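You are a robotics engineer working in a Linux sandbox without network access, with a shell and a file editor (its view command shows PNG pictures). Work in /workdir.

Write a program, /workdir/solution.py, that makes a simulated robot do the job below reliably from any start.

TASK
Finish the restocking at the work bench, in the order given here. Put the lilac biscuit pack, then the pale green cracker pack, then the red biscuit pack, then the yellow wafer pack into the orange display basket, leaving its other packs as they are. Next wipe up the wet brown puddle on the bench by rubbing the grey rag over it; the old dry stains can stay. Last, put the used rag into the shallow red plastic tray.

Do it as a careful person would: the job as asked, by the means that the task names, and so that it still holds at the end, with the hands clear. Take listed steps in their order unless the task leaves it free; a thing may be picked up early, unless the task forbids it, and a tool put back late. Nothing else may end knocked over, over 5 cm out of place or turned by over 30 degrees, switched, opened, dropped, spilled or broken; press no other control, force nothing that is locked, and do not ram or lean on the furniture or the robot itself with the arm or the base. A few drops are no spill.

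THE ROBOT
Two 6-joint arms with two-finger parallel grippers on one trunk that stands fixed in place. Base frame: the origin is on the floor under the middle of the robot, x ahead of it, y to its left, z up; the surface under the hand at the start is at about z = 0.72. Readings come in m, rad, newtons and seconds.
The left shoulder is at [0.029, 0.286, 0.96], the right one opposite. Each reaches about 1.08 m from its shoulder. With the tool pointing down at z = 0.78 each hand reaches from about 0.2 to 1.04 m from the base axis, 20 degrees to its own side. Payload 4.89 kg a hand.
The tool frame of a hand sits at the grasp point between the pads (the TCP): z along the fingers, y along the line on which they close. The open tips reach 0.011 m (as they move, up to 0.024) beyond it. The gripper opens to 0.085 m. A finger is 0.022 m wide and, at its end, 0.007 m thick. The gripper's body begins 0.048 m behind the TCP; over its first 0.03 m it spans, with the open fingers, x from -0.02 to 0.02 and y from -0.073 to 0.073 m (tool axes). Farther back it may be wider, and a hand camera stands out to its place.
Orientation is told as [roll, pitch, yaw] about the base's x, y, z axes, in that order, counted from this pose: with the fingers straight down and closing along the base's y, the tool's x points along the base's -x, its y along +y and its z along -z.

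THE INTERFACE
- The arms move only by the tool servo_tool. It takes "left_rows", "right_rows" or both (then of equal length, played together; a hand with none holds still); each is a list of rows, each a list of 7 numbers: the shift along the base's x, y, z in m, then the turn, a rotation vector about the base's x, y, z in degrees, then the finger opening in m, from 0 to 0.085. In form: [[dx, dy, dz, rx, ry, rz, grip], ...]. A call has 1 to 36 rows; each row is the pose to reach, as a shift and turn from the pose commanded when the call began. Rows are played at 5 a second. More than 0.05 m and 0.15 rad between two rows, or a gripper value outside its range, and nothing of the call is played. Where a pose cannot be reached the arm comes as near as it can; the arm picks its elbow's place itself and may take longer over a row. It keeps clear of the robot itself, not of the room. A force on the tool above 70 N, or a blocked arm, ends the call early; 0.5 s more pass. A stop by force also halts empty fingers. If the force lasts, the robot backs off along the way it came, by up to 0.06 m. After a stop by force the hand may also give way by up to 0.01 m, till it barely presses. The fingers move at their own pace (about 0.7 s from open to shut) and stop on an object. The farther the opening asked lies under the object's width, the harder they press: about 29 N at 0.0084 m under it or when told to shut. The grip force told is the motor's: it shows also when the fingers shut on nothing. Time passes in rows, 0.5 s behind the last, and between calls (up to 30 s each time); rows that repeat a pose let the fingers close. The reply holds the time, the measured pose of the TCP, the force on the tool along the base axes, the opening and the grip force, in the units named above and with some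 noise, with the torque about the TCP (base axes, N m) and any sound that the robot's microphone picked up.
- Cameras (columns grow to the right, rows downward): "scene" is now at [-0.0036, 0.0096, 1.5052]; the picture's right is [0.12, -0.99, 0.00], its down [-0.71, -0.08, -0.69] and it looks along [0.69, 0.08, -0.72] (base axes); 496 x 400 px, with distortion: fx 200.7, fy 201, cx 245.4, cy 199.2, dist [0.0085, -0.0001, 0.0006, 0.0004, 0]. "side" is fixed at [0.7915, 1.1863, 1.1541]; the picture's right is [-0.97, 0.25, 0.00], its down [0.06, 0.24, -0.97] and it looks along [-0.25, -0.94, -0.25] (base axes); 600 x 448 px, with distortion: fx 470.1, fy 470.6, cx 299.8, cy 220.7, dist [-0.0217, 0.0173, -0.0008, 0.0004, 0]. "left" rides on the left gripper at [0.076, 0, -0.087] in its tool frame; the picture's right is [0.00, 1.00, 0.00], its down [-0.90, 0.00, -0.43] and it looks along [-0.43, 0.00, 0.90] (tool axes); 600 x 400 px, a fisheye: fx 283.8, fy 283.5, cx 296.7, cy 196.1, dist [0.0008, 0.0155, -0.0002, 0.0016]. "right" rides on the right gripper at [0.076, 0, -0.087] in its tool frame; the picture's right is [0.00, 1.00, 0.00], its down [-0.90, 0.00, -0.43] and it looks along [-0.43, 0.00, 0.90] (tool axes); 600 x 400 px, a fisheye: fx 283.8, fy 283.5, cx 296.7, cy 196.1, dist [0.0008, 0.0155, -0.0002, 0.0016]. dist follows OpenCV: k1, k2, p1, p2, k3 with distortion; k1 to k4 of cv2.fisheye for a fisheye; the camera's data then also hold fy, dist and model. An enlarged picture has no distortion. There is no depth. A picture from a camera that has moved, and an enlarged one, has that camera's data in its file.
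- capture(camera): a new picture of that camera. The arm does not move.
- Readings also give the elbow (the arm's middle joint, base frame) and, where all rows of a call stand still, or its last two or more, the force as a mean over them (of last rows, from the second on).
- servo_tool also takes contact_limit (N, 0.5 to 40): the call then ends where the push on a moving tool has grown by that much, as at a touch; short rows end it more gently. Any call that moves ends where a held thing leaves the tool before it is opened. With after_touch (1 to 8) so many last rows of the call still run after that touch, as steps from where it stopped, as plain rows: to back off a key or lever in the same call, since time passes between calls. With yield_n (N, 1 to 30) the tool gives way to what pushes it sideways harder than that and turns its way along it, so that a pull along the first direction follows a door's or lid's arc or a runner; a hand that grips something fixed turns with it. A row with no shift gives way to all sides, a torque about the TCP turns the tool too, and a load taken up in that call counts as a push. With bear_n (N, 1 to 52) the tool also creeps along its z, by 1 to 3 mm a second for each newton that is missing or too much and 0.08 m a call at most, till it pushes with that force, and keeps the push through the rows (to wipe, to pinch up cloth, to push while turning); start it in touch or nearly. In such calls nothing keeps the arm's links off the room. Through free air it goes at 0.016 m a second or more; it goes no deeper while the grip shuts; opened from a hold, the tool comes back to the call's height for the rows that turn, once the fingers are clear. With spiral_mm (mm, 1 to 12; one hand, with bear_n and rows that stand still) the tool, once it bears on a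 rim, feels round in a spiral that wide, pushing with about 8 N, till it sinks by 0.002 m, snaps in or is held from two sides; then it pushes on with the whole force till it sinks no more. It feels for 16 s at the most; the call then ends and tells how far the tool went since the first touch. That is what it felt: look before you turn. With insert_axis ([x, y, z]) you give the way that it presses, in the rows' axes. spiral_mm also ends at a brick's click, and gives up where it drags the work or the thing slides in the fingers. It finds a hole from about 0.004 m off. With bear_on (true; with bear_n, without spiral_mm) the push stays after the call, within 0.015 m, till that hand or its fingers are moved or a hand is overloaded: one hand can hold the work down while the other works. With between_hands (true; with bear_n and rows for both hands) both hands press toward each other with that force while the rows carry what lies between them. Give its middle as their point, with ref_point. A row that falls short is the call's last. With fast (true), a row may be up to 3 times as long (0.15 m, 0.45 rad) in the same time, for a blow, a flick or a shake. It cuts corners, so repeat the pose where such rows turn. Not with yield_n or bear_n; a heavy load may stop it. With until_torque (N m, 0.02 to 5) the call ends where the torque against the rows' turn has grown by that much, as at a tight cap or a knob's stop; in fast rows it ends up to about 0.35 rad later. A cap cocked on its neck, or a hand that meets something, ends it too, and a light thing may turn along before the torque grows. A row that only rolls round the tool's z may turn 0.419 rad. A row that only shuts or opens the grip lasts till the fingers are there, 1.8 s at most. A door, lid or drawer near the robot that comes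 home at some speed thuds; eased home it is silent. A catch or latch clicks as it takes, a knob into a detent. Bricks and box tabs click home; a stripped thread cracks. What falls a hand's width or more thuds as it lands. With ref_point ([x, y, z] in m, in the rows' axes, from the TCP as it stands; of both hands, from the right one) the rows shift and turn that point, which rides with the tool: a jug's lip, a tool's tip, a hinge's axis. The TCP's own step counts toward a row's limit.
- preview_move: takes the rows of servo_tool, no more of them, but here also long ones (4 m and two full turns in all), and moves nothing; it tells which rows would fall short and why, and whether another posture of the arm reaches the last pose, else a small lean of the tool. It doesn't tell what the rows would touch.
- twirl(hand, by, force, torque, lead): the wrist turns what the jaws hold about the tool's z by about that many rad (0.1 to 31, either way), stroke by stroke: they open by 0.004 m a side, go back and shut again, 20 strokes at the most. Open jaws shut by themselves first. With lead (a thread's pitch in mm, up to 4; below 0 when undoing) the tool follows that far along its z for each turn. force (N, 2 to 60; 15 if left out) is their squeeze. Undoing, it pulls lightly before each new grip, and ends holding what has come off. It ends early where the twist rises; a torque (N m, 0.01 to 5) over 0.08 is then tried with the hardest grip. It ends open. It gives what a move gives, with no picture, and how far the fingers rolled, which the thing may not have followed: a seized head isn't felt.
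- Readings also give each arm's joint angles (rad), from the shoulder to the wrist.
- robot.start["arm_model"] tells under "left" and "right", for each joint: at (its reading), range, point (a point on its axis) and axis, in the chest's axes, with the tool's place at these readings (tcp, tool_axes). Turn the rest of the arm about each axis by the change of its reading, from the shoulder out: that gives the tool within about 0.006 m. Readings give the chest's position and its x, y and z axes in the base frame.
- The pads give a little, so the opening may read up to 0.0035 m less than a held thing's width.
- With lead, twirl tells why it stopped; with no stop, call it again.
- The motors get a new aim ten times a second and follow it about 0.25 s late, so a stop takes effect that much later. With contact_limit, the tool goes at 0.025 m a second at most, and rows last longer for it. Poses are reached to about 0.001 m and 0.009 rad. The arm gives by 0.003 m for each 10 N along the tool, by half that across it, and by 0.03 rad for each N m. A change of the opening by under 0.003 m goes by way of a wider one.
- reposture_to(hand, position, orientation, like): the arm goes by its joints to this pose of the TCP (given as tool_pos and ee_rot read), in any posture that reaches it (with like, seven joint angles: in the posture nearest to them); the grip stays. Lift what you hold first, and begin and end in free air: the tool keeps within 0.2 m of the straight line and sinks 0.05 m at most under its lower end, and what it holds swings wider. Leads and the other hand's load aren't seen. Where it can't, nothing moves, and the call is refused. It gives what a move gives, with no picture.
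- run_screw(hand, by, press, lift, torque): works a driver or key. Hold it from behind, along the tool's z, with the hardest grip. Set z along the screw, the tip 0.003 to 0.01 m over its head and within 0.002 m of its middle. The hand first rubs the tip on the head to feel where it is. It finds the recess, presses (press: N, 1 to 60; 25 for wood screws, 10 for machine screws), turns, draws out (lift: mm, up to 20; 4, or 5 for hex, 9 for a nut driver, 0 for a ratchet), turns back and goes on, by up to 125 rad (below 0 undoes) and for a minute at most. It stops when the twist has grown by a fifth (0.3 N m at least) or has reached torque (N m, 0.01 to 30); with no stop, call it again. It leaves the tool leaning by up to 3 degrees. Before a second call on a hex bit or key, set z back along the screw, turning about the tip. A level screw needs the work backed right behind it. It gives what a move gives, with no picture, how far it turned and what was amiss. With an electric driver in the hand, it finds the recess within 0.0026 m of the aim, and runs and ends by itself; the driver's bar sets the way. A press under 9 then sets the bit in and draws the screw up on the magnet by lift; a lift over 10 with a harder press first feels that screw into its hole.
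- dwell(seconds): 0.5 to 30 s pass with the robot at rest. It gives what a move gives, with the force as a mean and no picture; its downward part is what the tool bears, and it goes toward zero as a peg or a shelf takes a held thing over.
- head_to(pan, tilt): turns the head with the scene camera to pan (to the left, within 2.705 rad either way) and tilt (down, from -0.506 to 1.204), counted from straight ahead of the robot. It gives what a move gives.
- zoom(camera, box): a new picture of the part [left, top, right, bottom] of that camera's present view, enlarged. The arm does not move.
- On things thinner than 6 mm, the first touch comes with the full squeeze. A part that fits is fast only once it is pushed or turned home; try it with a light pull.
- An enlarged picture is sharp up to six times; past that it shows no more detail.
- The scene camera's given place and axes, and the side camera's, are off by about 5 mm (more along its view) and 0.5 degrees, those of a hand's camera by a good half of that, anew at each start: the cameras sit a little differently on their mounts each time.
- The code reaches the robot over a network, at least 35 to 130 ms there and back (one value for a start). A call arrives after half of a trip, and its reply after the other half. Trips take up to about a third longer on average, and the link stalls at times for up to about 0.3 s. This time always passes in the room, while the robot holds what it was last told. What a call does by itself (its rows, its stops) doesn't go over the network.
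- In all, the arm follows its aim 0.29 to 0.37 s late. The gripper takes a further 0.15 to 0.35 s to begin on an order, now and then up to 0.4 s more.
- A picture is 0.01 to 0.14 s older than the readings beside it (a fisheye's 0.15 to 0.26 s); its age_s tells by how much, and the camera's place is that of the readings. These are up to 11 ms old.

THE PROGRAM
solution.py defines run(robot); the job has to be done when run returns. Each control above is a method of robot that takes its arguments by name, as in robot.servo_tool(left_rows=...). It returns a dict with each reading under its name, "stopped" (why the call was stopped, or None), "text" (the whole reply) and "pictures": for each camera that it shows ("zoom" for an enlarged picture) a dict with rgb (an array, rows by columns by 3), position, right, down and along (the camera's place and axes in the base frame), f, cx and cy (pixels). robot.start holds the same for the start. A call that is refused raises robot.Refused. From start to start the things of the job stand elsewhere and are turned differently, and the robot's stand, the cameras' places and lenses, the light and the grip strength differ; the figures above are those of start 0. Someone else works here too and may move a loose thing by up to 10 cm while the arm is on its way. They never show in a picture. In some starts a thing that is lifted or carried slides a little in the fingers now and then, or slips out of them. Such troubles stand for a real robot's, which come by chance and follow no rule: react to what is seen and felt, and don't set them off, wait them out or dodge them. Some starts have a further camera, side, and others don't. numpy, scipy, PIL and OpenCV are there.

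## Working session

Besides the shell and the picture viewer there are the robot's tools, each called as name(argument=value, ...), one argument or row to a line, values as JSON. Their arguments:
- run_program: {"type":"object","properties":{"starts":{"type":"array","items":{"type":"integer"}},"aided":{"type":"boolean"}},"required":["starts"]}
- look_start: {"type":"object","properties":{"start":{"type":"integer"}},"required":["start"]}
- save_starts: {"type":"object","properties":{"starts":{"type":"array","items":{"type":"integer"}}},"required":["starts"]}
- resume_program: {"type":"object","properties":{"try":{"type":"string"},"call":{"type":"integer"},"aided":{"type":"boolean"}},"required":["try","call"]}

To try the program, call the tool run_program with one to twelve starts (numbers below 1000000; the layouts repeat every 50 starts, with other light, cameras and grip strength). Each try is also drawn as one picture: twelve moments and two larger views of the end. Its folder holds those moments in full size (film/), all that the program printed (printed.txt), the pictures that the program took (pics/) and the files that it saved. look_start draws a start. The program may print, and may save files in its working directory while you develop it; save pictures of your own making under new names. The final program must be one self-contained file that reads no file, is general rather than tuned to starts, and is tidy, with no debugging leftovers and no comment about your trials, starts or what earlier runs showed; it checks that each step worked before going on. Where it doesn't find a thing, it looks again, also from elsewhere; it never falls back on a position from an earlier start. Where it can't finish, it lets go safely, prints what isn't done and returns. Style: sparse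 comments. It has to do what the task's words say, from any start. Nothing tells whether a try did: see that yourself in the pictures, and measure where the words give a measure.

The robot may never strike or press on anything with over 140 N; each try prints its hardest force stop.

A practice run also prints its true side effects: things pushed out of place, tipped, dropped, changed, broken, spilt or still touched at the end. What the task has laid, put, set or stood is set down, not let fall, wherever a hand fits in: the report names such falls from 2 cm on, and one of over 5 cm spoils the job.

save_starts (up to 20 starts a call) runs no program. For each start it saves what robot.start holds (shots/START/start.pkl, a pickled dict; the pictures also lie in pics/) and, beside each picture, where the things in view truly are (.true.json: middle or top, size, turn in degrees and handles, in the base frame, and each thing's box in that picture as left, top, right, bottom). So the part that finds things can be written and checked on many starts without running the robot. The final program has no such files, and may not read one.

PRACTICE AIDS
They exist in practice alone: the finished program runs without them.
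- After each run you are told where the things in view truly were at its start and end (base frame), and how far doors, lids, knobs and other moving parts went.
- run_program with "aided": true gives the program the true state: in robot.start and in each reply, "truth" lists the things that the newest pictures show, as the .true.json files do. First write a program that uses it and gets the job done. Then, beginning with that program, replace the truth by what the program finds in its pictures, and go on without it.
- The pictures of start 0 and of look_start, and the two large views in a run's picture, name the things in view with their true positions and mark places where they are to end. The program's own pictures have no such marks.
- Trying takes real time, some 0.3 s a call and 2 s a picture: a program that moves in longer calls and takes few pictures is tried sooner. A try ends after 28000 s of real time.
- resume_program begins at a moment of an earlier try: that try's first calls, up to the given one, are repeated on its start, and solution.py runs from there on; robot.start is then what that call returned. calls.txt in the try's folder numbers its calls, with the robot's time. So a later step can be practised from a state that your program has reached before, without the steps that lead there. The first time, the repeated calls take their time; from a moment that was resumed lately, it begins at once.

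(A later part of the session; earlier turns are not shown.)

```bash
cd /workdir/dev && wc -l *.py && cat build.sh && cat p1_vision.py
```

```text
    32 cam.py
    10 ed.py
    31 explib.py
  1567 lib.py
    20 mont.py
     6 mv.py
   625 p1_vision.py
   242 p2_plan.py
   700 p3_job.py
    60 p9_debug.py
     6 show.py
    28 t1.py
    35 t2.py
    40 t3.py
    22 t4.py
    19 t5.py
    23 t9.py
     7 tr.py
    27 vw.py
    16 x_drop.py
    13 x_side.py
  3529 total
cd /workdir/dev; cat p1_vision.py p2_plan.py p3_job.py > lib.py
if [ "$1" = final ]; then cp lib.py ../solution.py; else cat lib.py p9_debug.py $2 > ../solution.py; fi
python3 -c "import lib"
"""Put four packs into the display basket, wipe up the puddle, and lay the rag in the tray."""
import copy
from collections import namedtuple
from contextlib import suppress
from functools import cached_property

import cv2
import numpy as np
from scipy import ndimage
from scipy.spatial.transform import Rotation

Kind = namedtuple("Kind", "name colour length width height")
PACKS = (
    Kind("lilac biscuit pack", "lilac", 0.092, 0.068, 0.011),
    Kind("pale green cracker pack", "green", 0.092, 0.068, 0.011),
    Kind("red biscuit pack", "red", 0.120, 0.055, 0.013),
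    Kind("yellow wafer pack", "yellow", 0.120, 0.055, 0.009),
)
TRAY = Kind("red tray", "dark red", 0.270, 0.170, 0.028)

BENCH_Z = 0.72
FLOOR_Z = BENCH_Z + 0.006
RIM_Z = BENCH_Z + 0.164
LIP_Z = BENCH_Z + 0.074
STOCK_Z = FLOOR_Z + 0.056
CLUTTER_Z = BENCH_Z + 0.09
# Basket frame: x along its length, y toward the high back wall.
RIM_SIDE, RIM_BACK, RIM_FRONT, RIM_CORNER = 0.23, 0.1925, 0.179, 0.062
FLARE = 0.22

SIDE = {"left": 1, "right": -1}
OPEN = 0.085
FINGER_HALF = 0.011
EDGE_BIAS = np.array([0.0014, 0.0, 0.0008])  # the fingers' lit faces blend into a pale bench
UP = np.array([0.0, 0.0, 1.0])


# ---------------------------------------------------------------- geometry

def wrap(angle, period=2 * np.pi):
    return (angle + period / 2) % period - period / 2


def unit(v):
    return v / (np.linalg.norm(v, axis=-1, keepdims=True) + 1e-12)


def ramp(x, zero, one):
    return np.clip((x - zero) / (one - zero), 0, 1)


def at_height(xy, z):
    xy = np.asarray(xy, float)[..., :2]
    return np.concatenate([xy, np.broadcast_to(z, xy.shape[:-1])[..., None]], -1)


def to_world(pose, xy):
    """Points given in the frame of a planar pose (x, y, yaw), or of each of many poses."""
    pose, xy = np.asarray(pose, float), np.asarray(xy, float)
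    x, y, yaw = pose.T[..., None] if pose.ndim > 1 else pose
    c, s = np.cos(yaw), np.sin(yaw)
    return np.stack([x + c * xy[..., 0] - s * xy[..., 1], y + s * xy[..., 0] + c * xy[..., 1]], -1)


def to_local(pose, points):
    dx, dy = points[..., 0] - pose[0], points[..., 1] - pose[1]
    c, s = np.cos(pose[2]), np.sin(pose[2])
    return np.stack([c * dx + s * dy, c * dy - s * dx], -1)


def corner_distance(a, b):
    """Signed distance to the region where a <= 0 and b <= 0."""
    return np.hypot(np.maximum(a, 0), np.maximum(b, 0)) + np.minimum(np.maximum(a, b), 0)


def half_size(kind):
    return np.array([kind.length, kind.width]) / 2


def outline_distance(kind, pose, points):
    local = np.abs(to_local(pose, points))
    return corner_distance(local[..., 0] - kind.length / 2, local[..., 1] - kind.width / 2)


def tray_push(tray, points):
    """Distance of points from the tray, and the directions that lead away from it."""
    gap = outline_distance(TRAY, tray, points)
    slope = [outline_distance(TRAY, tray, points + step) - gap for step in 0.001 * np.eye(2)]
    return gap, unit(np.stack(slope, -1))


def tool_axes(rpy):
    return Rotation.from_euler("xyz", rpy).as_matrix() * [-1, 1, -1]


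def tip_reach(opening):
    """How far the finger tips stand beyond the TCP."""
    return np.sqrt(0.0572 ** 2 - (opening / 2 - 0.0055) ** 2) - 0.0326


def maximise(score, start, span, rounds=4, steps=7):
    """Coarse-to-fine grid search; score takes an array of trials."""
    best, span = np.array(start, float), np.array(span, float)
    offsets = np.stack(np.meshgrid(*[np.linspace(-1, 1, steps)] * len(best)), -1)
    offsets = offsets.reshape(-1, len(best))
    for _ in range(rounds):
        trials = best + offsets * span
        values = score(trials)
        best, span = trials[values.argmax()], span * 0.45
    return best, float(values.max())


def sample(image, uv, border=cv2.BORDER_CONSTANT):
    count, channels = uv.size // 2, image.shape[2:]
    rows = np.zeros((count // 512 + 1, 512, 2), np.float32)
    rows.reshape(-1, 2)[:count] = uv.reshape(-1, 2)
    values = cv2.remap(np.asarray(image, np.float32), rows, None, cv2.INTER_LINEAR, borderMode=border)
    return values.reshape(-1, *channels)[:count].reshape(uv.shape[:-1] + channels)


def blur(image, sigma):
    return cv2.GaussianBlur(np.asarray(image, np.float32), (0, 0), sigma)


class Grid:
    """A top-down raster; rows run along x and columns along y."""

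    def __init__(self, centre, half, cell):
        self.cell = cell
        self.origin = np.asarray(centre[:2], float) - half
        self.shape = tuple(int(2 * h / cell) + 1 for h in np.broadcast_to(half, 2))
        self.xy = self.origin + cell * np.moveaxis(np.indices(self.shape), 0, -1)

    def read(self, values, points):
        cells = (points[..., :2] - self.origin) / self.cell
        return sample(values, cells[..., ::-1], cv2.BORDER_REPLICATE)

    def marked(self, points):
        mask = np.zeros(self.shape, bool)
        cells = ((points - self.origin) / self.cell).round().astype(int)
        mask[tuple(cells.clip(0, np.array(self.shape) - 1).T)] = True
        return mask

    def area(self, mask):
        return float(mask.sum()) * self.cell ** 2

    def distance(self, mask):
        """Signed distance to a mask, negative inside it."""
        outside, inside = (np.minimum(cv2.distanceTransform(m.astype(np.uint8), cv2.DIST_L2, 5), 1e4)
                           for m in (~mask, mask))
        return np.where(mask, 0.5 - inside, outside - 0.5) * self.cell

    def grown(self, mask, radius):
        return self.distance(mask) < radius

    def closed(self, mask, radius):
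        return self.grown(self.grown(mask, radius), -radius)

    def opened(self, mask, radius):
        return self.grown(self.grown(mask, -radius), radius)

    def blobs(self, mask, least, most=np.inf):
        labels, _ = ndimage.label(mask)
        areas = np.bincount(labels.ravel()) * self.cell ** 2
        return [labels == i for i in np.argsort(-areas) if i and least <= areas[i] <= most]

    def large(self, mask, least):
        return np.any([np.zeros_like(mask), *self.blobs(mask, least)], 0)

    def hull(self, mask):
        filled = np.zeros(self.shape, np.uint8)
        if mask.any():
            cv2.fillConvexPoly(filled, cv2.convexHull(cv2.findNonZero(mask.astype(np.uint8))), 1)
        return filled > 0

    def rectangle(self, mask):
        """Pose of the smallest rectangle round a mask, with yaw along its longer side."""
        (x, y), (a, b), angle = cv2.minAreaRect((self.xy[mask] * 1000).astype(np.float32))
        return np.array([x / 1000, y / 1000, np.radians(angle if a >= b else angle + 90)])


WORKSPACE = Grid((0.68, 0.0), (0.52, 0.85), 0.0025)
BASKET_FLOOR = Grid((0.0, 0.0), (0.24, 0.20), 0.002)


# ---------------------------------------------------------------- pictures

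def project(picture, points):
    rays = points - picture["position"]
    x, y, z = (rays @ np.asarray(picture[axis]) for axis in ("right", "down", "along"))
    k, model = picture.get("dist"), picture.get("model")
    if model == "fisheye":
        radius = np.hypot(x, y) + 1e-12
        angle = np.arctan2(radius, z)
        a2 = np.minimum(angle ** 2, 2.0)
        scale = angle * (1 + a2 * (k[0] + a2 * (k[1] + a2 * (k[2] + a2 * k[3])))) / radius
        u, v = x * scale, y * scale
    else:
        u, v = x / np.maximum(z, 1e-3), y / np.maximum(z, 1e-3)
        if k is not None:
            r2 = np.minimum(u * u + v * v, 4.0)
            scale = 1 + r2 * (k[0] + r2 * (k[1] + r2 * k[4])) + 2 * (k[2] * v + k[3] * u)
            u, v = u * scale + k[3] * r2, v * scale + k[2] * r2
    return np.stack([picture["f"] * u + picture["cx"],
                     picture.get("fy", picture["f"]) * v + picture["cy"]], -1)


class View:
    """A picture whose colours are taken relative to the bench top's, with the robot masked out."""

    def __init__(self, picture, robot_spheres, white=None, known_bench=False):
        self.picture, self.known_bench = picture, known_bench
        raw = picture["rgb"].astype(np.float32)
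        self.clear = self._clear_of(robot_spheres) & (raw.max(2) > 8)
        spots = at_height(Grid((0.56, 0.0), (0.26, 0.5), 0.01).xy, BENCH_Z)
        colours = self.at(raw, spots)[self.at(self.clear, spots) > 0.99]
        if white is None:
            pale = colours[(colours.min(1) > 0.6 * colours.max(1)) & (colours.max(1) > 90)]
            white = np.median(pale if len(pale) > 30 else raw.reshape(-1, 3), 0) + 1e-3
        levels = colours / white
        levels = levels[(levels.min(1) > 0.93 * levels.max(1)) & (levels.min(1) > 0.6)]
        self.white = white * (np.median(levels) if len(levels) > 200 else 1)
        rgb, clipped = raw / self.white, raw > 252
        # A clipped channel is taken to be at least as bright as the others.
        least = np.where(clipped, rgb.max(2, keepdims=True), rgb).min(2, keepdims=True)
        self.rgb = blur(np.where(clipped, np.maximum(rgb, least), rgb), 0.7)
        self.glare = clipped[..., 0] & clipped[..., 1]
        hue, self.sat, self.value = cv2.split(cv2.cvtColor(self.rgb, cv2.COLOR_RGB2HSV))
        self.hue = np.where(hue > 300, hue - 360, hue)

    def _clear_of(self, spheres):
        picture = self.picture
        hidden = np.zeros(picture["rgb"].shape[:2], np.uint8)
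        turns = np.linspace(0, 2 * np.pi, 16, endpoint=False)[:, None]
        for *centre, radius in spheres:
            ray = centre - np.asarray(picture["position"])
            if ray @ picture["along"] > 1.5 * radius:
                a = unit(np.cross(ray, picture["down"]))
                ring = centre + radius * (np.cos(turns) * a + np.sin(turns) * unit(np.cross(ray, a)))
                cv2.fillConvexPoly(hidden, project(picture, ring).clip(-2e4, 2e4).astype(np.int32), 1)
        return hidden == 0

    def at(self, image, points):
        return sample(image, project(self.picture, points))

    def top_down(self, image, grid, z=BENCH_Z):
        return self.at(image, at_height(grid.xy, z))

    def seen(self, grid, z=BENCH_Z):
        return self.top_down(self.clear, grid, z) > 0.99

    def hue_near(self, middle, half, fade=4):
        return ramp(np.abs(self.hue - middle), half + fade, half)

    def likeness(self, colour):
        """How much each pixel looks like a colour, from 0 to 1."""
        sat, value = self.sat, self.value
        if colour == "lilac":
            return self.hue_near(248, 32, 15) * ramp(sat, 0.05, 0.115) * ramp(sat, 0.45, 0.35) \
                * ramp(value, 0.4, 0.55)
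        if colour == "green":
            return self.hue_near(135, 35, 20) * ramp(sat, 0.04, 0.11) * ramp(sat, 0.36, 0.28) \
                * ramp(value, 0.35, 0.5)
        if colour == "red":
            return self.hue_near(-3, 14) * ramp(sat, 0.12, 0.4) * ramp(value, 0.35, 0.5)
        if colour == "dark red":
            return self.hue_near(-4, 16) * ramp(sat, 0.15, 0.5) * ramp(value, 0.15, 0.25)
        if colour == "yellow":
            return self.hue_near(61, 11) * ramp(sat, 0.12, 0.5) * ramp(value, 0.45, 0.6)
        if colour == "orange":
            return self.hue_near(39, 8) * ramp(sat, 0.25, 0.6) * ramp(value, 0.25, 0.4)
        if colour == "brown":
            return self.hue_near(31, 8) * ramp(sat, 0.1, 0.45) * ramp(value, 0.25, 0.35)
        return ramp(sat, 0.16, 0.1) * ramp(value, 0.62, 0.78)

    @cached_property
    def bare(self):
        """The part of the workspace where bare bench top shows."""
        pale = (self.top_down(self.likeness("bench"), WORKSPACE) > 0.5) & self.seen(WORKSPACE)
        return WORKSPACE.large(WORKSPACE.opened(pale, 0.008), 0.03)

    @cached_property
    def bench(self):
        """The bench top in view, with all that lies on it."""
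        return WORKSPACE.hull(self.bare | self.known_bench) & self.seen(WORKSPACE)


def mount_error(view, tcp, axes, opening):
    """Offset of a hand camera in tool axes, told by where its open fingers show, and the fit."""
    tip, inner, step = tip_reach(opening), opening / 2, 0.0007
    edges = [((FINGER_HALF, inner + t, tip), (0, 0, 1.5)) for t in np.linspace(0.0015, 0.005, 6)]
    edges += [((t, inner, tip), (0, -1, 0.5)) for t in np.linspace(-0.008, 0.008, 5)]
    edges += [((-FINGER_HALF, inner, tip - t), (-1, -0.7, 0)) for t in np.linspace(0.004, 0.026, 5)]
    points, normals = (np.vstack([part, part * [1, -1, 1]]) @ axes.T
                       for part in np.array(edges).transpose(1, 0, 2))
    light = ramp(view.value, 0.2, 0.9)

    def contrast(offsets, spread):
        middle = tcp + points - (offsets @ axes.T)[:, None]
        return (view.at(light, middle + spread * normals)
                - view.at(light, middle - spread * normals)).mean(1)

    offset, _ = maximise(lambda o: contrast(o, step) + contrast(o, 2.5 * step) / 2,
                         [0, 0, 0], [0.009] * 3, steps=13)
    return offset - EDGE_BIAS, float(contrast(offset[None], 2.5 * step)[0])


# ---------------------------------------------------------------- finding things

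Outline = namedtuple("Outline", "pose base contrast sharpness")


def fit_outline(view, likeness, kind, seeds, base):
    """Fit a rectangle of known size that lies at a given height."""
    z = base + kind.height * (0.85 if kind is TRAY else 0.6)
    along = np.linspace(-0.85, 0.85, 12)
    normals = np.repeat([[1, 0], [-1, 0], [0, 1], [0, -1]], len(along), 0)
    edge = (normals + np.tile(along, 4)[:, None] * np.abs(normals[:, ::-1])) * half_size(kind)

    def contrast(poses, spread):
        inside, outside = (at_height(to_world(poses, edge + s * normals), z) for s in (-spread, spread))
        weight = 0.4 + 0.6 * view.at(view.clear, outside)
        return ((view.at(likeness, inside) - view.at(likeness, outside)) * weight).mean(1)

    seeds = np.array(seeds, float)
    seed = seeds[(contrast(seeds, 0.004) + contrast(seeds, 0.01)).argmax()]
    pose, sharpness = maximise(lambda p: sum(contrast(p, s) for s in (0.001, 0.003, 0.006)),
                               seed, [0.015, 0.015, 0.12], rounds=5)
    return Outline(pose, base, max(contrast(pose[None], s)[0] for s in (0.0035, 0.007)), sharpness)


def find_outlines(view, likeness, kind, grid, region, base):
    """Fits to all patches of a colour that are about as large as the thing."""
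    mask = (view.top_down(likeness * view.clear, grid, base + 0.7 * kind.height) > 0.5) & region
    mask = grid.large(grid.closed(mask, 0.004), 0.0002)
    area = kind.length * kind.width
    blobs = grid.blobs(grid.opened(ndimage.binary_fill_holes(mask), 0.006), 0.3 * area, 1.8 * area)
    if kind is not TRAY:
        # A pack that lies on its face shows its colour only round a white label.
        blobs += [grid.hull(mask & group) for reach in (0.015, 0.045)
                  for group in grid.blobs(grid.grown(mask, reach), 0.6 * area)]
    fits = []
    for blob in blobs:
        if 0.3 * area <= grid.area(blob) <= 1.8 * area:
            frame = grid.rectangle(blob)
            if any(fit.contrast > 0.7 and outline_distance(kind, fit.pose, frame) < 0 for fit in fits):
                continue
            # Part of the thing may be hidden, so each corner of what shows is tried as a true corner.
            seeds = []
            for turned in (frame, frame + np.pi / 2 * UP):
                slack = half_size(kind) - np.abs(to_local(turned, grid.xy[blob])).max(0)
                shifts = slack * [[0, 0], [1, 1], [1, -1], [-1, 1], [-1, -1]]
                seeds.extend(at_height(to_world(turned, shifts), turned[2]))
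            fits.append(fit_outline(view, likeness, kind, seeds, base))
    return fits


def stands_out(view, kind, fit):
    """Whether an outline is strong, or at least has bare bench all round it."""
    points = Grid(fit.pose, kind.length, 0.003).xy
    ring = at_height(points[np.abs(outline_distance(kind, fit.pose, points) - 0.014) < 0.006], BENCH_Z)
    seen = view.at(view.clear, ring)
    return fit.contrast > 0.75 or view.at(view.likeness("bench"), ring) @ seen > 0.7 * seen.sum()


def find_on_bench(view, kind, least, accept=lambda fit: True):
    """Outline of the pack or tray of this kind on the bench, or None."""
    off_bench = WORKSPACE.distance(view.bench)
    fits = find_outlines(view, view.likeness(kind.colour), kind, WORKSPACE, off_bench < 0.05, BENCH_Z)
    fits = [fit for fit in fits if fit.contrast > least and accept(fit)
            and WORKSPACE.read(off_bench, fit.pose[None])[0] < kind.width / 3]
    return max(fits, key=lambda fit: fit.sharpness, default=None)


def find_in_basket(view, kind, basket):
    """Outline of a pack that lies in the basket at any height, or None."""
    grid = Grid(basket, 0.28, 0.0025)
    inside = (np.abs(to_local(basket, grid.xy)) < [0.21, 0.16]).all(-1)
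    likeness = view.likeness(kind.colour) * ~view.glare
    fits = [fit for base in np.linspace(FLOOR_Z, STOCK_Z, 6)
            for fit in find_outlines(view, likeness, kind, grid, inside, base) if fit.contrast > 0.35]
    if not fits:
        return None
    best = max(fits, key=lambda fit: fit.sharpness)
    bases = np.unique(np.maximum(best.base + np.linspace(-0.009, 0.009, 7), FLOOR_Z))
    return max((fit_outline(view, likeness, kind, [best.pose], base) for base in bases),
               key=lambda fit: fit.sharpness)


def shows_at(view, kind, pose, top):
    """Whether a pack's colour, or glare that would hide it, runs along the inside of its outline."""
    points = Grid(pose, 0.07, 0.002).xy
    border = points[np.abs(outline_distance(kind, pose, points) + 0.005) < 0.005]
    return view.at(np.maximum(view.likeness(kind.colour), view.glare), at_height(border, top)).mean() > 0.3


def rim_outline():
    """Points on the outer edge of the basket's rim: places, outward normals, heights."""
    half = [(x, RIM_BACK, 0, 1, RIM_Z) for x in np.linspace(0.01, 0.16, 9)]
    half += [(RIM_SIDE - RIM_CORNER * (1 - np.cos(a)), RIM_BACK - RIM_CORNER * (1 - np.sin(a)),
              np.cos(a), np.sin(a), RIM_Z) for a in np.radians([22, 45, 68])]
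    half += [(RIM_SIDE, y, 1, 0, RIM_Z) for y in np.linspace(-0.075, 0.12, 12)]
    half += [(x, -RIM_FRONT, 0, -1, LIP_Z) for x in np.linspace(0.015, 0.14, 5)]
    points = np.vstack([half, np.array(half) * [-1, 1, -1, 1, 1]])
    return points[:, :2], points[:, 2:4], points[:, 4]


def rim_contrast(view, orange, poses, spread):
    """How well the rim is orange and what lies just outside the basket's silhouette is not."""
    edge, normals, z = rim_outline()
    inside, outside = (at_height(to_world(poses, edge + s * normals), z) for s in (-spread, spread))
    flare = FLARE * (z - BENCH_Z)[:, None]
    foot = at_height(to_world(poses, edge + (spread - flare) * normals), BENCH_Z)
    sight = view.picture["position"] - outside
    wall_shows = (sight * unit(outside - inside)).sum(-1) > FLARE * sight[..., 2]
    outside = np.where(wall_shows[..., None], foot, outside)
    return ((view.at(orange, inside) - view.at(orange, outside)) * view.at(view.clear, outside)).mean(1)


def find_basket(views):
    """Rough pose of the basket from any views, or None."""
    oranges = [view.likeness("orange") for view in views]
    votes = sum(view.top_down(orange, WORKSPACE, LIP_Z) for view, orange in zip(views, oranges))
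    votes = ndimage.uniform_filter(votes, int(0.35 / WORKSPACE.cell))
    middle = WORKSPACE.xy[np.unravel_index(votes.argmax(), votes.shape)]

    def score(poses):
        return sum(rim_contrast(view, orange, poses, 0.011) for view, orange in zip(views, oranges))

    places = Grid(middle, 0.15, 0.012).xy.reshape(-1, 2)
    seeds = []
    for yaw in np.radians(np.arange(0, 360, 6)):
        poses = at_height(places, yaw)
        values = score(poses)
        seeds.append((values.max(), poses[values.argmax()]))
    seeds.sort(key=lambda seed: -seed[0])
    pose, value = max((maximise(score, seed, [0.012, 0.012, 0.06], 3) for _, seed in seeds[:6]),
                      key=lambda fit: fit[1])
    return pose if value > 0.3 else None


def refine_basket(view, pose):
    """Pose of the basket from a view above it, and the share of the rim in view that fits."""
    orange = view.likeness("orange")
    pose, _ = maximise(lambda p: rim_contrast(view, orange, p, 0.009), pose, [0.03, 0.03, 0.12], 1, 11)
    pose, _ = maximise(lambda p: sum(rim_contrast(view, orange, p, s) for s in (0.0015, 0.004)),
                       pose, [0.01, 0.01, 0.04], steps=9)
    edge, normals, z = rim_outline()
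    seen = view.at(view.clear, at_height(to_world(pose, edge + 0.005 * normals), z)).mean()
    return pose, float(rim_contrast(view, orange, pose[None], 0.005)[0] / max(seen, 0.3))


def basket_has_moved(view, pose):
    """Whether the rim in a close view fits clearly better somewhere else."""
    orange = view.likeness("orange")

    def best(span, steps):
        return maximise(lambda p: rim_contrast(view, orange, p, 0.009), pose, span, 3, steps)[1]

    return best([0.11, 0.11, 0.2], 13) > 1.2 * best([0.002, 0.002, 0.01], 3) + 0.05


def find_stock(view, basket):
    """Where the basket's own packs stand, as a mask on its floor, and what part of that was seen."""
    grid = BASKET_FLOOR
    # Near zero for any blend of the orange lattice and the bench under it.
    purple = view.rgb @ np.float32([1, -2, 1]) / (view.rgb.sum(2) + 0.05)
    inside = (np.abs(grid.xy) < [0.19, 0.14]).all(-1)
    stock, seen = inside.copy(), np.zeros_like(inside)
    # A standing pack hides the floor under it as well as a plane near its top.
    for z in (FLOOR_Z + 0.004, STOCK_Z - 0.018):
        points = at_height(to_world(basket, grid.xy), z)
        clear = (view.at(view.clear, points) > 0.99) & inside
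        if not clear.any():
            continue
        tint = view.at(purple, points)
        foreign = grid.large((tint > np.percentile(blur(tint, 3)[clear], 40) + 0.065) & clear, 0.0002)
        foreign = grid.opened(ndimage.binary_fill_holes(grid.closed(foreign, 0.008)), 0.008)
        stock &= np.any([~clear] + [grid.hull(blob) for blob in grid.blobs(foreign, 0.001)], 0)
        seen |= clear
    return stock, seen


def find_puddle(view):
    """Points of the wet puddle: the deepest brown patch that has bare bench round it."""
    grid = WORKSPACE
    brown = view.top_down(view.likeness("brown"), grid)
    bare, bench = view.bare, view.bench
    best, best_area = None, 0.0003
    for blob in grid.blobs(grid.closed((brown > 0.25) & bench, 0.005), 0.0005, 0.03):
        gap = grid.distance(blob)
        deep = grid.area(blob & (brown > 0.6))
        if bare[(gap > 0.008) & (gap < 0.02)].mean() > 0.6 and deep > best_area:
            best, best_area = blob, deep
    return None if best is None else grid.xy[ndimage.binary_fill_holes(best)]


def find_rag(view, tray=None):
    """Points of the rag and a planar pose at which to pinch it, or None."""
    grid, z = WORKSPACE, BENCH_Z + 0.012
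    bare, bench = view.bare, view.bench
    if not bare.any():
        return None
    value, sat = view.top_down(view.value, grid, z), view.top_down(view.sat, grid, z)
    neutral = (sat < 0.1) | (sat < 0.25) & (view.top_down(view.hue_near(45, 40), grid, z) > 0.5)
    size = int(0.3 / grid.cell)
    light = (ndimage.uniform_filter(value * bare, size) + 0.01) \
        / (ndimage.uniform_filter(bare.astype(float), size) + 0.01)
    grey = grid.grown(bench, -0.006) & (value < 0.8 * light) & neutral
    if tray is not None:
        grey |= (outline_distance(TRAY, tray, grid.xy) < -0.004) & view.seen(grid, z) & (sat < 0.3)
    shade = np.log(value + 0.05)
    mottle = np.abs(blur(shade, 1.0) - blur(shade, 3.0))
    best, best_score = None, 0.0
    for blob in grid.blobs(grid.opened(grid.closed(grid.opened(grey, 0.004), 0.008), 0.014), 0.004, 0.09):
        core = grid.grown(ndimage.binary_fill_holes(blob), -0.018)
        # Shadows are smooth, cloth is not.
        score = ramp(np.median(mottle[core]), 0.008, 0.016) * grid.area(core) if core.any() else 0
        if score > best_score:
            best, best_score = (blob, core), score
    if best is None:
        return None
    blob, core = best
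    points = grid.xy[blob]
    folds = np.average(grid.xy[core], 0, mottle[core] ** 2)
    long_axis = np.linalg.eigh(np.cov(points.T))[1][:, 1]
    return points, np.array([*folds, np.arctan2(long_axis[1], long_axis[0])])


def bared_share(view, points):
    """How much of the place where the rag lay now shows as bare bench."""
    grid = Grid(points.mean(0), 0.25, WORKSPACE.cell)
    place = grid.grown(grid.closed(grid.marked(points), 0.005), -0.012) & view.seen(grid)
    bare = grid.opened(view.top_down(view.likeness("bench"), grid) > 0.5, 0.008)
    return (bare & place).sum() / max(place.sum(), 1)


def find_clutter(view):
    """Bulky things on the bench, which the hand has to keep off."""
    grid = WORKSPACE
    bulky = (view.top_down(view.sat, grid) > 0.2) & view.bench
    return grid.large(grid.opened(grid.closed(bulky, 0.005), 0.036), 0.008)


def brown_tint(view, grid):
    """How much browner than the bench round it each cell is, and which cells can be judged."""
    rgb = blur(view.top_down(view.rgb, grid), 0.0015 / grid.cell)
    tint = (rgb[..., 0] + rgb[..., 1] - 2 * rgb[..., 2]) / (rgb[..., 0] + rgb[..., 1] + 1e-3)
    seen = grid.grown(view.seen(grid), -0.006) & (rgb.max(2) > 0.4)
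    plain = seen & (np.abs(tint) < 0.08)
    for limit in (0.025, 0.015):
        ground = blur(tint * plain, 0.025 / grid.cell) / (blur(plain, 0.025 / grid.cell) + 1e-4)
        plain = seen & (np.abs(tint - ground) < limit)
    return tint - ground, seen


# ---------------------------------------------------------------- the arm's shape

UPPER_ARM, FOREARM, WRIST_LINK, WRIST_OFFSET, HAND_LENGTH = 0.425, 0.392, 0.1, 0.134, 0.242
Posture = namedtuple("Posture", "heading stretch roll wrist knuckle forearm_end elbow across")


def shoulder(hand):
    return np.array([0.06, 0.42 * SIDE[hand], 0.96])


def posture(hand, tcp, axes):
    """The elbow-up posture for one pose of the tool, or for each of many."""
    wrist = tcp - HAND_LENGTH * axes[..., 2]
    x, y, _ = np.moveaxis(wrist - shoulder(hand), -1, 0)
    heading = np.arctan2(y, x) + SIDE[hand] * np.arcsin(np.minimum(WRIST_OFFSET / np.hypot(x, y), 1))
    left = np.stack([-np.sin(heading), np.cos(heading), 0 * heading], -1)
    link = unit(np.cross(axes[..., 2], left))
    knuckle = wrist - WRIST_LINK * link
    across = SIDE[hand] * left
    span = knuckle + WRIST_OFFSET * across - shoulder(hand)
    stretch = np.linalg.norm(span, axis=-1, keepdims=True)
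    along = (stretch ** 2 + UPPER_ARM ** 2 - FOREARM ** 2) / (2 * stretch)
    rise = np.sqrt(np.maximum(UPPER_ARM ** 2 - along ** 2, 0))
    elbow = shoulder(hand) + (along * span + rise * np.cross(span, left)) / stretch
    roll = np.arctan2(-(axes[..., 1] * link).sum(-1), -(axes[..., 0] * link).sum(-1))
    return Posture(heading, stretch[..., 0], roll, wrist, knuckle, shoulder(hand) + span, elbow, across)


def hand_spheres(opening):
    """The gripper with its camera as spheres (x, y, z, radius) in tool axes."""
    inner, tip = opening / 2, tip_reach(opening)
    finger = [(0.005, inner + 0.005, tip - 0.006, 0.0075), (0.005, inner + 0.007, tip - 0.018, 0.009),
              (0.005, inner + 0.007, tip - 0.032, 0.009)]
    finger += list(np.linspace((0.011, inner + 0.0225, tip - 0.053, 0.01), (0.011, 0.06, -0.088, 0.011), 3))
    spheres = [np.array(finger) * [a, b, 1, 1] for a in (1, -1) for b in (1, -1)]
    spheres.append([(0, 0, -z, 0.04) for z in np.linspace(0.115, HAND_LENGTH, 6)])
    spheres.append([(-0.042, y, -z, 0.019) for y in (-0.008, 0.008) for z in (0.09, 0.11)])
    spheres.append([(0.081, 0, -0.097, 0.02), (0.055, 0, -0.11, 0.013)])
    return np.vstack(spheres)


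def arm_spheres(hand, tcp, axes, opening, whole=False):
    """Centres (poses, spheres, 3) and radii of the hand, wrist and forearm, or of the whole arm."""
    local, arm = hand_spheres(opening), posture(hand, tcp, axes)
    # The wrist's sensor does not feel these links, so they are drawn thicker than they are.
    links = [(arm.wrist, 1.4 * arm.knuckle - 0.4 * arm.wrist, 6, 0.05),
             (arm.knuckle, arm.forearm_end + 0.035 * arm.across, 7, 0.05),
             (arm.forearm_end, (arm.forearm_end + arm.elbow) / 2, 6, 0.05)]
    if whole:
        inward = -0.138 * arm.across
        links += [(tcp + axes @ [0, 0.045, -0.062], tcp + axes @ [0, -0.045, -0.062], 7, 0.021),
                  (arm.wrist - 0.03 * axes[..., 2], arm.knuckle, 5, 0.055),
                  (arm.forearm_end, arm.elbow, 14, 0.055),
                  (arm.elbow, arm.elbow + 1.2 * inward, 6, 0.075),
                  (arm.elbow + inward, shoulder(hand) + inward, 14, 0.065)]
    centres = [tcp[:, None] + local[:, :3] @ axes.transpose(0, 2, 1)]
    centres += [np.linspace(a, b, count, axis=1) for a, b, count, _ in links]
    radii = [local[:, 3]] + [np.full(count, radius) for _, _, count, radius in links]
    return np.concatenate(centres, 1), np.concatenate(radii)


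def robot_spheres(readings):
    spheres = []
    for hand in SIDE:
        centres, radii = arm_spheres(hand, np.array([readings[hand + "_tool_pos"]]),
                                     tool_axes([readings[hand + "_ee_rot"]]),
                                     readings[hand + "_gripper_width"], whole=True)
        spheres.append(np.column_stack([centres[0], radii * 1.1 + 0.002]))
    return np.vstack(spheres)
```

```bash
cd /workdir/dev && cat p2_plan.py
```

```text
# ---------------------------------------------------------------- planning

STRETCH_RANGE = (0.15, 0.810)
ROLL_LIMIT = 2.9
TIP_GAP = 0.0015
RELEASE_GAP = 0.007
TRUNK_FRONT, TRUNK_TOP = 0.18, 0.80
IDLE_ARM, IDLE_ARM_RADIUS = np.array([0.10, 0.36]), 0.125
CARRY_Z = RIM_Z + 0.04

# A grip: the tool's lean about its closing line, and its shift along the pack.
Grip = namedtuple("Grip", "lean shift")
Slide = namedtuple("Slide", "hand tcp rpy way room score")
Plan = namedtuple("Plan", "hand grip place entry rpy spot top clearance score")


def pack_points(kind):
    return at_height([(a, b) for a in (-1, -0.5, 0, 0.5, 1) for b in (-1, 0, 1)] * half_size(kind), 0)


def grip_pose(kind, grip, bottom, turn):
    """TCP and rotation of the hand, for a pack with the middle of its underside at bottom."""
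    lean, shift = np.broadcast_arrays(*grip)
    rotation = turn * Rotation.from_rotvec(lean[..., None] * [0, 1, 0])
    tip = np.stack([shift, 0 * shift, TIP_GAP + FINGER_HALF * np.abs(np.sin(lean))], -1)
    return bottom + turn.apply(tip) + rotation.apply(UP) * tip_reach(kind.width), rotation


def lying_pose(kind, grip, pose, base):
    """TCP and rotation of the hand, for a pack that lies flat."""
    return grip_pose(kind, grip, at_height(pose, base), Rotation.from_rotvec(pose[2] * UP))


def grip_in_hand(view, kind, grip, tcp, rpy):
    """The grip on a held pack as the hand's camera shows it, or None if the pack hangs askew."""
    home, rotation = lying_pose(kind, grip, np.zeros(3), 0)
    turn = rotation * Rotation.from_euler("xyz", rpy).inv()
    moved = copy.copy(view)
    moved.picture = dict(view.picture, position=home + turn.apply(view.picture["position"] - tcp),
                         **{axis: turn.apply(np.array(view.picture[axis])) for axis in ("right", "down", "along")})
    seeds = np.outer(np.linspace(-0.04, 0.04, 17), [1, 0, 0])
    fit = fit_outline(moved, view.likeness(kind.colour), kind, seeds, 0)
    return Grip(grip.lean, grip.shift - fit.pose[0]) if fit.contrast > 0.45 else None


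def overreach(hand, tcp, axes):
    arm = posture(hand, tcp, axes)
    return np.maximum.reduce([0 * arm.roll, arm.stretch - STRETCH_RANGE[1],
                              STRETCH_RANGE[0] - arm.stretch, 0.1 * (np.abs(arm.roll) - ROLL_LIMIT)])


def wall_distance(basket, points):
    """Distance to the basket's flared walls."""
    x, y = np.moveaxis(to_local(basket, points), -1, 0)
    rise = ramp(points[..., 2], BENCH_Z, RIM_Z)
    corner = 0.025 + 0.015 * rise
    outward = corner_distance(np.abs(x) - 0.187 - 0.021 * rise + corner,
                              np.abs(y) - 0.134 - 0.035 * rise + corner) - corner
    thickness = 0.01 + 0.014 * rise
    top = np.where(y < 0, LIP_Z + (RIM_Z - LIP_Z) * ramp(np.abs(x), 0.11, 0.17), RIM_Z)
    return corner_distance(np.maximum(-outward, outward - thickness), points[..., 2] - top)


class Scene:
    """What is known of the bench and the basket, and the plans that follow from it."""

    def __init__(self):
        self.basket = None
        self.stock = None
        self.clutter = np.ones(WORKSPACE.shape)
        self.packs = {}
        self.laid = {}
        self.blocked = []
        self.refused = []
        self.landings = []
        self.random = np.random.default_rng(0)

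    def in_basket(self, point):
        return bool((np.abs(to_local(self.basket, point)) < [0.2, 0.155]).all())

    def opening(self, kind):
        """How wide the fingers are as they come down round a pack."""
        return min(OPEN, kind.width + (0.012 if self.in_basket(self.packs[kind].pose) else 0.022))

    def note_laid(self, kind, outline):
        spot = at_height(to_local(self.basket, outline.pose), outline.pose[2] - self.basket[2])
        self.laid[kind] = spot, outline.base + kind.height

    def support(self, local, margin):
        """Height of what lies in the basket, with the outlines grown by a margin."""
        height = np.full(local.shape[:-1], FLOOR_Z)
        for kind, (spot, top) in self.laid.items():
            height = np.where(outline_distance(kind, spot, local) < margin, np.maximum(height, top), height)
        return height

    def stock_distance(self, points):
        beside = BASKET_FLOOR.read(self.stock, to_local(self.basket, points))
        return corner_distance(beside, points[..., 2] - STOCK_Z)

    def pack_distances(self, kind, points):
        """Distances to the packs of the job other than this one."""
        z, local = points[..., 2], to_local(self.basket, points)
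        return [corner_distance(outline_distance(other, lying.pose, points), z - lying.base - other.height)
                for other, lying in self.packs.items() if other is not kind] \
            + [corner_distance(outline_distance(other, spot, local), z - top)
               for other, (spot, top) in self.laid.items() if other is not kind]

    def room(self, hand, kind, tcp, axes, opening):
        """Room round the hand as it comes down to a pack, for each of many poses."""
        points, radii = arm_spheres(hand, tcp, axes, opening)
        z = points[..., 2]
        gaps = [wall_distance(self.basket, points + rise * UP) - 0.003 for rise in (0, 0.05, 0.1, 0.15)]
        gaps += [self.stock_distance(points) + 0.003,
                 corner_distance(WORKSPACE.read(self.clutter, points), z - CLUTTER_Z),
                 corner_distance(points[..., 0] - TRUNK_FRONT, z - TRUNK_TOP) - 0.01,
                 np.linalg.norm(points[..., :2] - IDLE_ARM * [1, -SIDE[hand]], axis=-1) - IDLE_ARM_RADIUS]
        gaps += [gap + 0.008 for gap in self.pack_distances(kind, points)]
        room = np.minimum((np.minimum.reduce(gaps) - radii).min(1), 0.02)
        for refused_hand, refused_axes in self.refused:
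            room -= 0.03 * (refused_hand == hand) * (np.linalg.norm(axes - refused_axes, axis=(1, 2)) < 0.25)
        return room - 3 * np.maximum(overreach(hand, tcp, axes), overreach(hand, tcp + 0.1 * UP, axes))

    def pick_options(self, hand, kind, grip, slide=0.0):
        """The pack's pose as taken from either end, each with the room for the given grips."""
        lying, options = self.packs[kind], []
        for pose in (lying.pose, lying.pose + np.pi * UP):
            tcp, rotation = lying_pose(kind, Grip(*map(np.atleast_1d, grip)), pose, lying.base)
            axes = rotation.as_matrix() * [-1, 1, -1]
            options.append((self.room(hand, kind, tcp + slide, axes, self.opening(kind)), pose))
        return options

    def evolve(self, score, low, high, count, breed):
        """The best of many random trials, bred further. Trials begin with x, y, yaw, roll and pitch."""
        pool = self.random.uniform(low, high, (count, len(high)))
        pool[:, 3:5] *= self.random.uniform(size=(count, 1))
        scores = score(pool)
        for spread in np.geomspace(0.2, 0.012, 14):
            # The best of each breed go on, so that no kind of solution dies out early.
            group = np.floor(pool[:, 2] / (np.pi / 4)) + breed(pool)
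            order = np.argsort(-scores)
            keep = np.concatenate([order[group[order] == s][:2] for s in np.unique(group)] + [order[:12]])
            children = np.repeat(pool[keep], 16, 0)
            children += self.random.normal(size=children.shape) * (high - low) * spread \
                * self.random.uniform(0.2, 1, (len(children), 1))
            children[:, 2] = wrap(children[:, 2])
            children = children.clip(low, high)
            keep = np.unique(keep)
            pool, scores = np.vstack([pool[keep], children]), np.append(scores[keep], score(children))
        return pool[[scores.argmax()]]

    def _judge_slide(self, hand, kind, trials, off_bench):
        pose, base = self.packs[kind][:2]
        spot, rpy, way = trials[:, :2], trials[:, [3, 4, 2]], at_height(trials[:, 7:], 0)
        axes = tool_axes(rpy)
        top = base + kind.height + FINGER_HALF * np.abs(np.sin(rpy[:, 1]))
        tcp = at_height(to_world(pose, spot), top) - tip_reach(0) * axes[..., 2]
        room = np.minimum(*(self.room(hand, kind, at, axes, 0) for at in (tcp, tcp + way)))
        room_after = np.max([option[0] for taker in SIDE
                             for option in self.pick_options(taker, kind, Grip(*trials[:, 5:7].T), way)], 0)

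        outline = at_height(to_world(pose, pack_points(kind)), base + 0.004)
        points = outline + np.linspace(0 * way, way, 4)[:, :, None]
        gaps = [wall_distance(self.basket, points), self.stock_distance(points)]
        gaps += [0.15 * gap for gap in self.pack_distances(kind, points)]
        if not self.in_basket(pose):
            gaps += [WORKSPACE.read(self.clutter, points), -WORKSPACE.read(off_bench, points)]
        squeeze = np.maximum(-np.min(gaps, 0).min(-1), 0)
        score = 3 * np.minimum(room, 0.004) + 0.2 * room + 1.3 * np.minimum(room_after, 0.015) \
            - 4 * (squeeze.max(0) - squeeze[0]) - 0.05 * np.linalg.norm(way, axis=1) \
            - 0.15 * np.linalg.norm(spot, axis=1) - 0.01 * (rpy[:, :2] ** 2).sum(1)
        return tcp, rpy, way, room, score

    def plan_slide(self, hand, kind, bench):
        """Search for a way to draw a pack with the shut fingers to where a hand can take it."""
        off_bench = WORKSPACE.distance(bench)
        high = np.array([*(half_size(kind) - 0.012), np.pi, 0.4, 0.6, 0.5, 0.28 * kind.length, 0.1, 0.1])
        best = self.evolve(lambda trials: self._judge_slide(hand, kind, trials, off_bench)[-1],
                           -high, high, 4000, lambda trials: (trials[:, 7:] > 0) @ [0.1, 0.2])
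        return Slide(hand, *(part[0] for part in self._judge_slide(hand, kind, best, off_bench)))

    def _judge(self, hand, kind, trials, held):
        x, y, yaw, roll, pitch, lean, shift, back = trials.T
        grip = Grip(lean, shift)
        turn = Rotation.from_euler("xyz", np.column_stack([roll, pitch, yaw + self.basket[2]]))
        bottom = at_height(to_world(self.basket, trials[:, :2]), 0.0)
        tcp, rotation = grip_pose(kind, grip, bottom, turn)
        axes = rotation.as_matrix() * [-1, 1, -1]

        outline = pack_points(kind)
        pack = bottom[:, None] + outline @ turn.as_matrix().transpose(0, 2, 1)
        tips = [(a * FINGER_HALF, b * (kind.width / 2 + 0.01), tip_reach(kind.width))
                for a in (-1, 1) for b in (-1, 1)]
        lowest = np.concatenate([pack, tcp[:, None] + np.array(tips) @ axes.transpose(0, 2, 1)], 1)
        height = (self.support(to_local(self.basket, lowest), 0.007) - lowest[..., 2]).max(1)
        rest = self.support(trials[:, :2], -0.016)
        under = self.support(to_local(self.basket, pack), 0.005).max(1)
        fall = height - rest
        off_pile = sum(np.linalg.norm(trials[:, :2] - spot[:2], axis=1)
                       * (outline_distance(other, spot, trials[:, :2]) < 0.02)
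                       for other, (spot, _) in self.laid.items())

        tcp, pack = tcp + height[:, None] * UP, pack + height[:, None, None] * UP
        points, radii = arm_spheres(hand, tcp, axes, kind.width + RELEASE_GAP)
        points, radii = np.concatenate([points, pack], 1), np.append(radii, np.full(len(outline), 0.002))
        way_out = at_height(back[:, None] * unit((shoulder(hand) - tcp)[:, :2]), CARRY_Z - pack[..., 2].min(1))
        clearance = np.full(len(trials), 0.022)
        for part in (0, 0.25, 0.5, 0.75):
            moved = points + part * way_out[:, None]
            gap = wall_distance(self.basket, moved)
            if part < 0.5:
                gap = np.minimum(gap, self.stock_distance(moved))
            clearance = np.minimum(clearance, (gap - radii).min(1))
        clearance -= 3 * (overreach(hand, tcp, axes) + overreach(hand, tcp + way_out, axes))

        # Far spots are filled first, and the bare floor goes before a pile.
        score = np.minimum(clearance, 0.0105 + 0.3 * clearance) - 0.6 * fall - 3 * np.maximum(fall - 0.01, 0) \
            - 0.45 * (rest - FLOOR_Z) - 2 * (under - rest) - 0.08 * off_pile - 0.01 * back \
            + np.where(rest > FLOOR_Z, -0.002, 0.05 * (bottom[:, 0] - self.basket[0]))
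        score -= 8 * np.maximum(0.003 - clearance, 0)
        for spot in self.blocked:
            score -= 0.01 * ((np.hypot(x - spot[0], y - spot[1]) < 0.02) & (np.abs(wrap(yaw - spot[2])) < 0.4))
        for spot in self.landings:
            score -= 0.035 * ramp(np.hypot(x - spot[0], y - spot[1]), 0.055, 0.03)
        if not held:
            margin = np.maximum(*(m for m, _ in self.pick_options(hand, kind, grip)))
            score -= 0.02 * lean ** 2 + 0.2 * np.abs(shift) + 0.5 * (0.02 - margin) \
                + 3 * np.maximum(0.008 - margin, 0)
        return Plan(hand, grip, tcp, tcp + way_out, rotation, trials[:, :3], under + kind.height, clearance, score)

    def plan(self, hand, kind, grip=None):
        """Search for the roomiest way to lay a pack in the basket, with any grip or a given one."""
        high = np.array([0.14, 0.10, np.pi, 0.28, 0.2, 0.5, 0.28 * kind.length, 0.05])
        low = np.append(-high[:-1], 0)
        if grip is not None:
            low[5:7] = high[5:7] = grip
        best = self.evolve(lambda trials: self._judge(hand, kind, trials, grip is not None).score,
                           low, high, 5000, lambda trials: self.support(trials[:, :2], 0.01))
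        best = self._judge(hand, kind, best, grip is not None)
        return Plan(hand, Grip(best.grip.lean[0], best.grip.shift[0]), best.place[0], best.entry[0],
                    best.rpy.as_euler("xyz")[0], best.spot[0], best.top[0], best.clearance[0], best.score[0])
```

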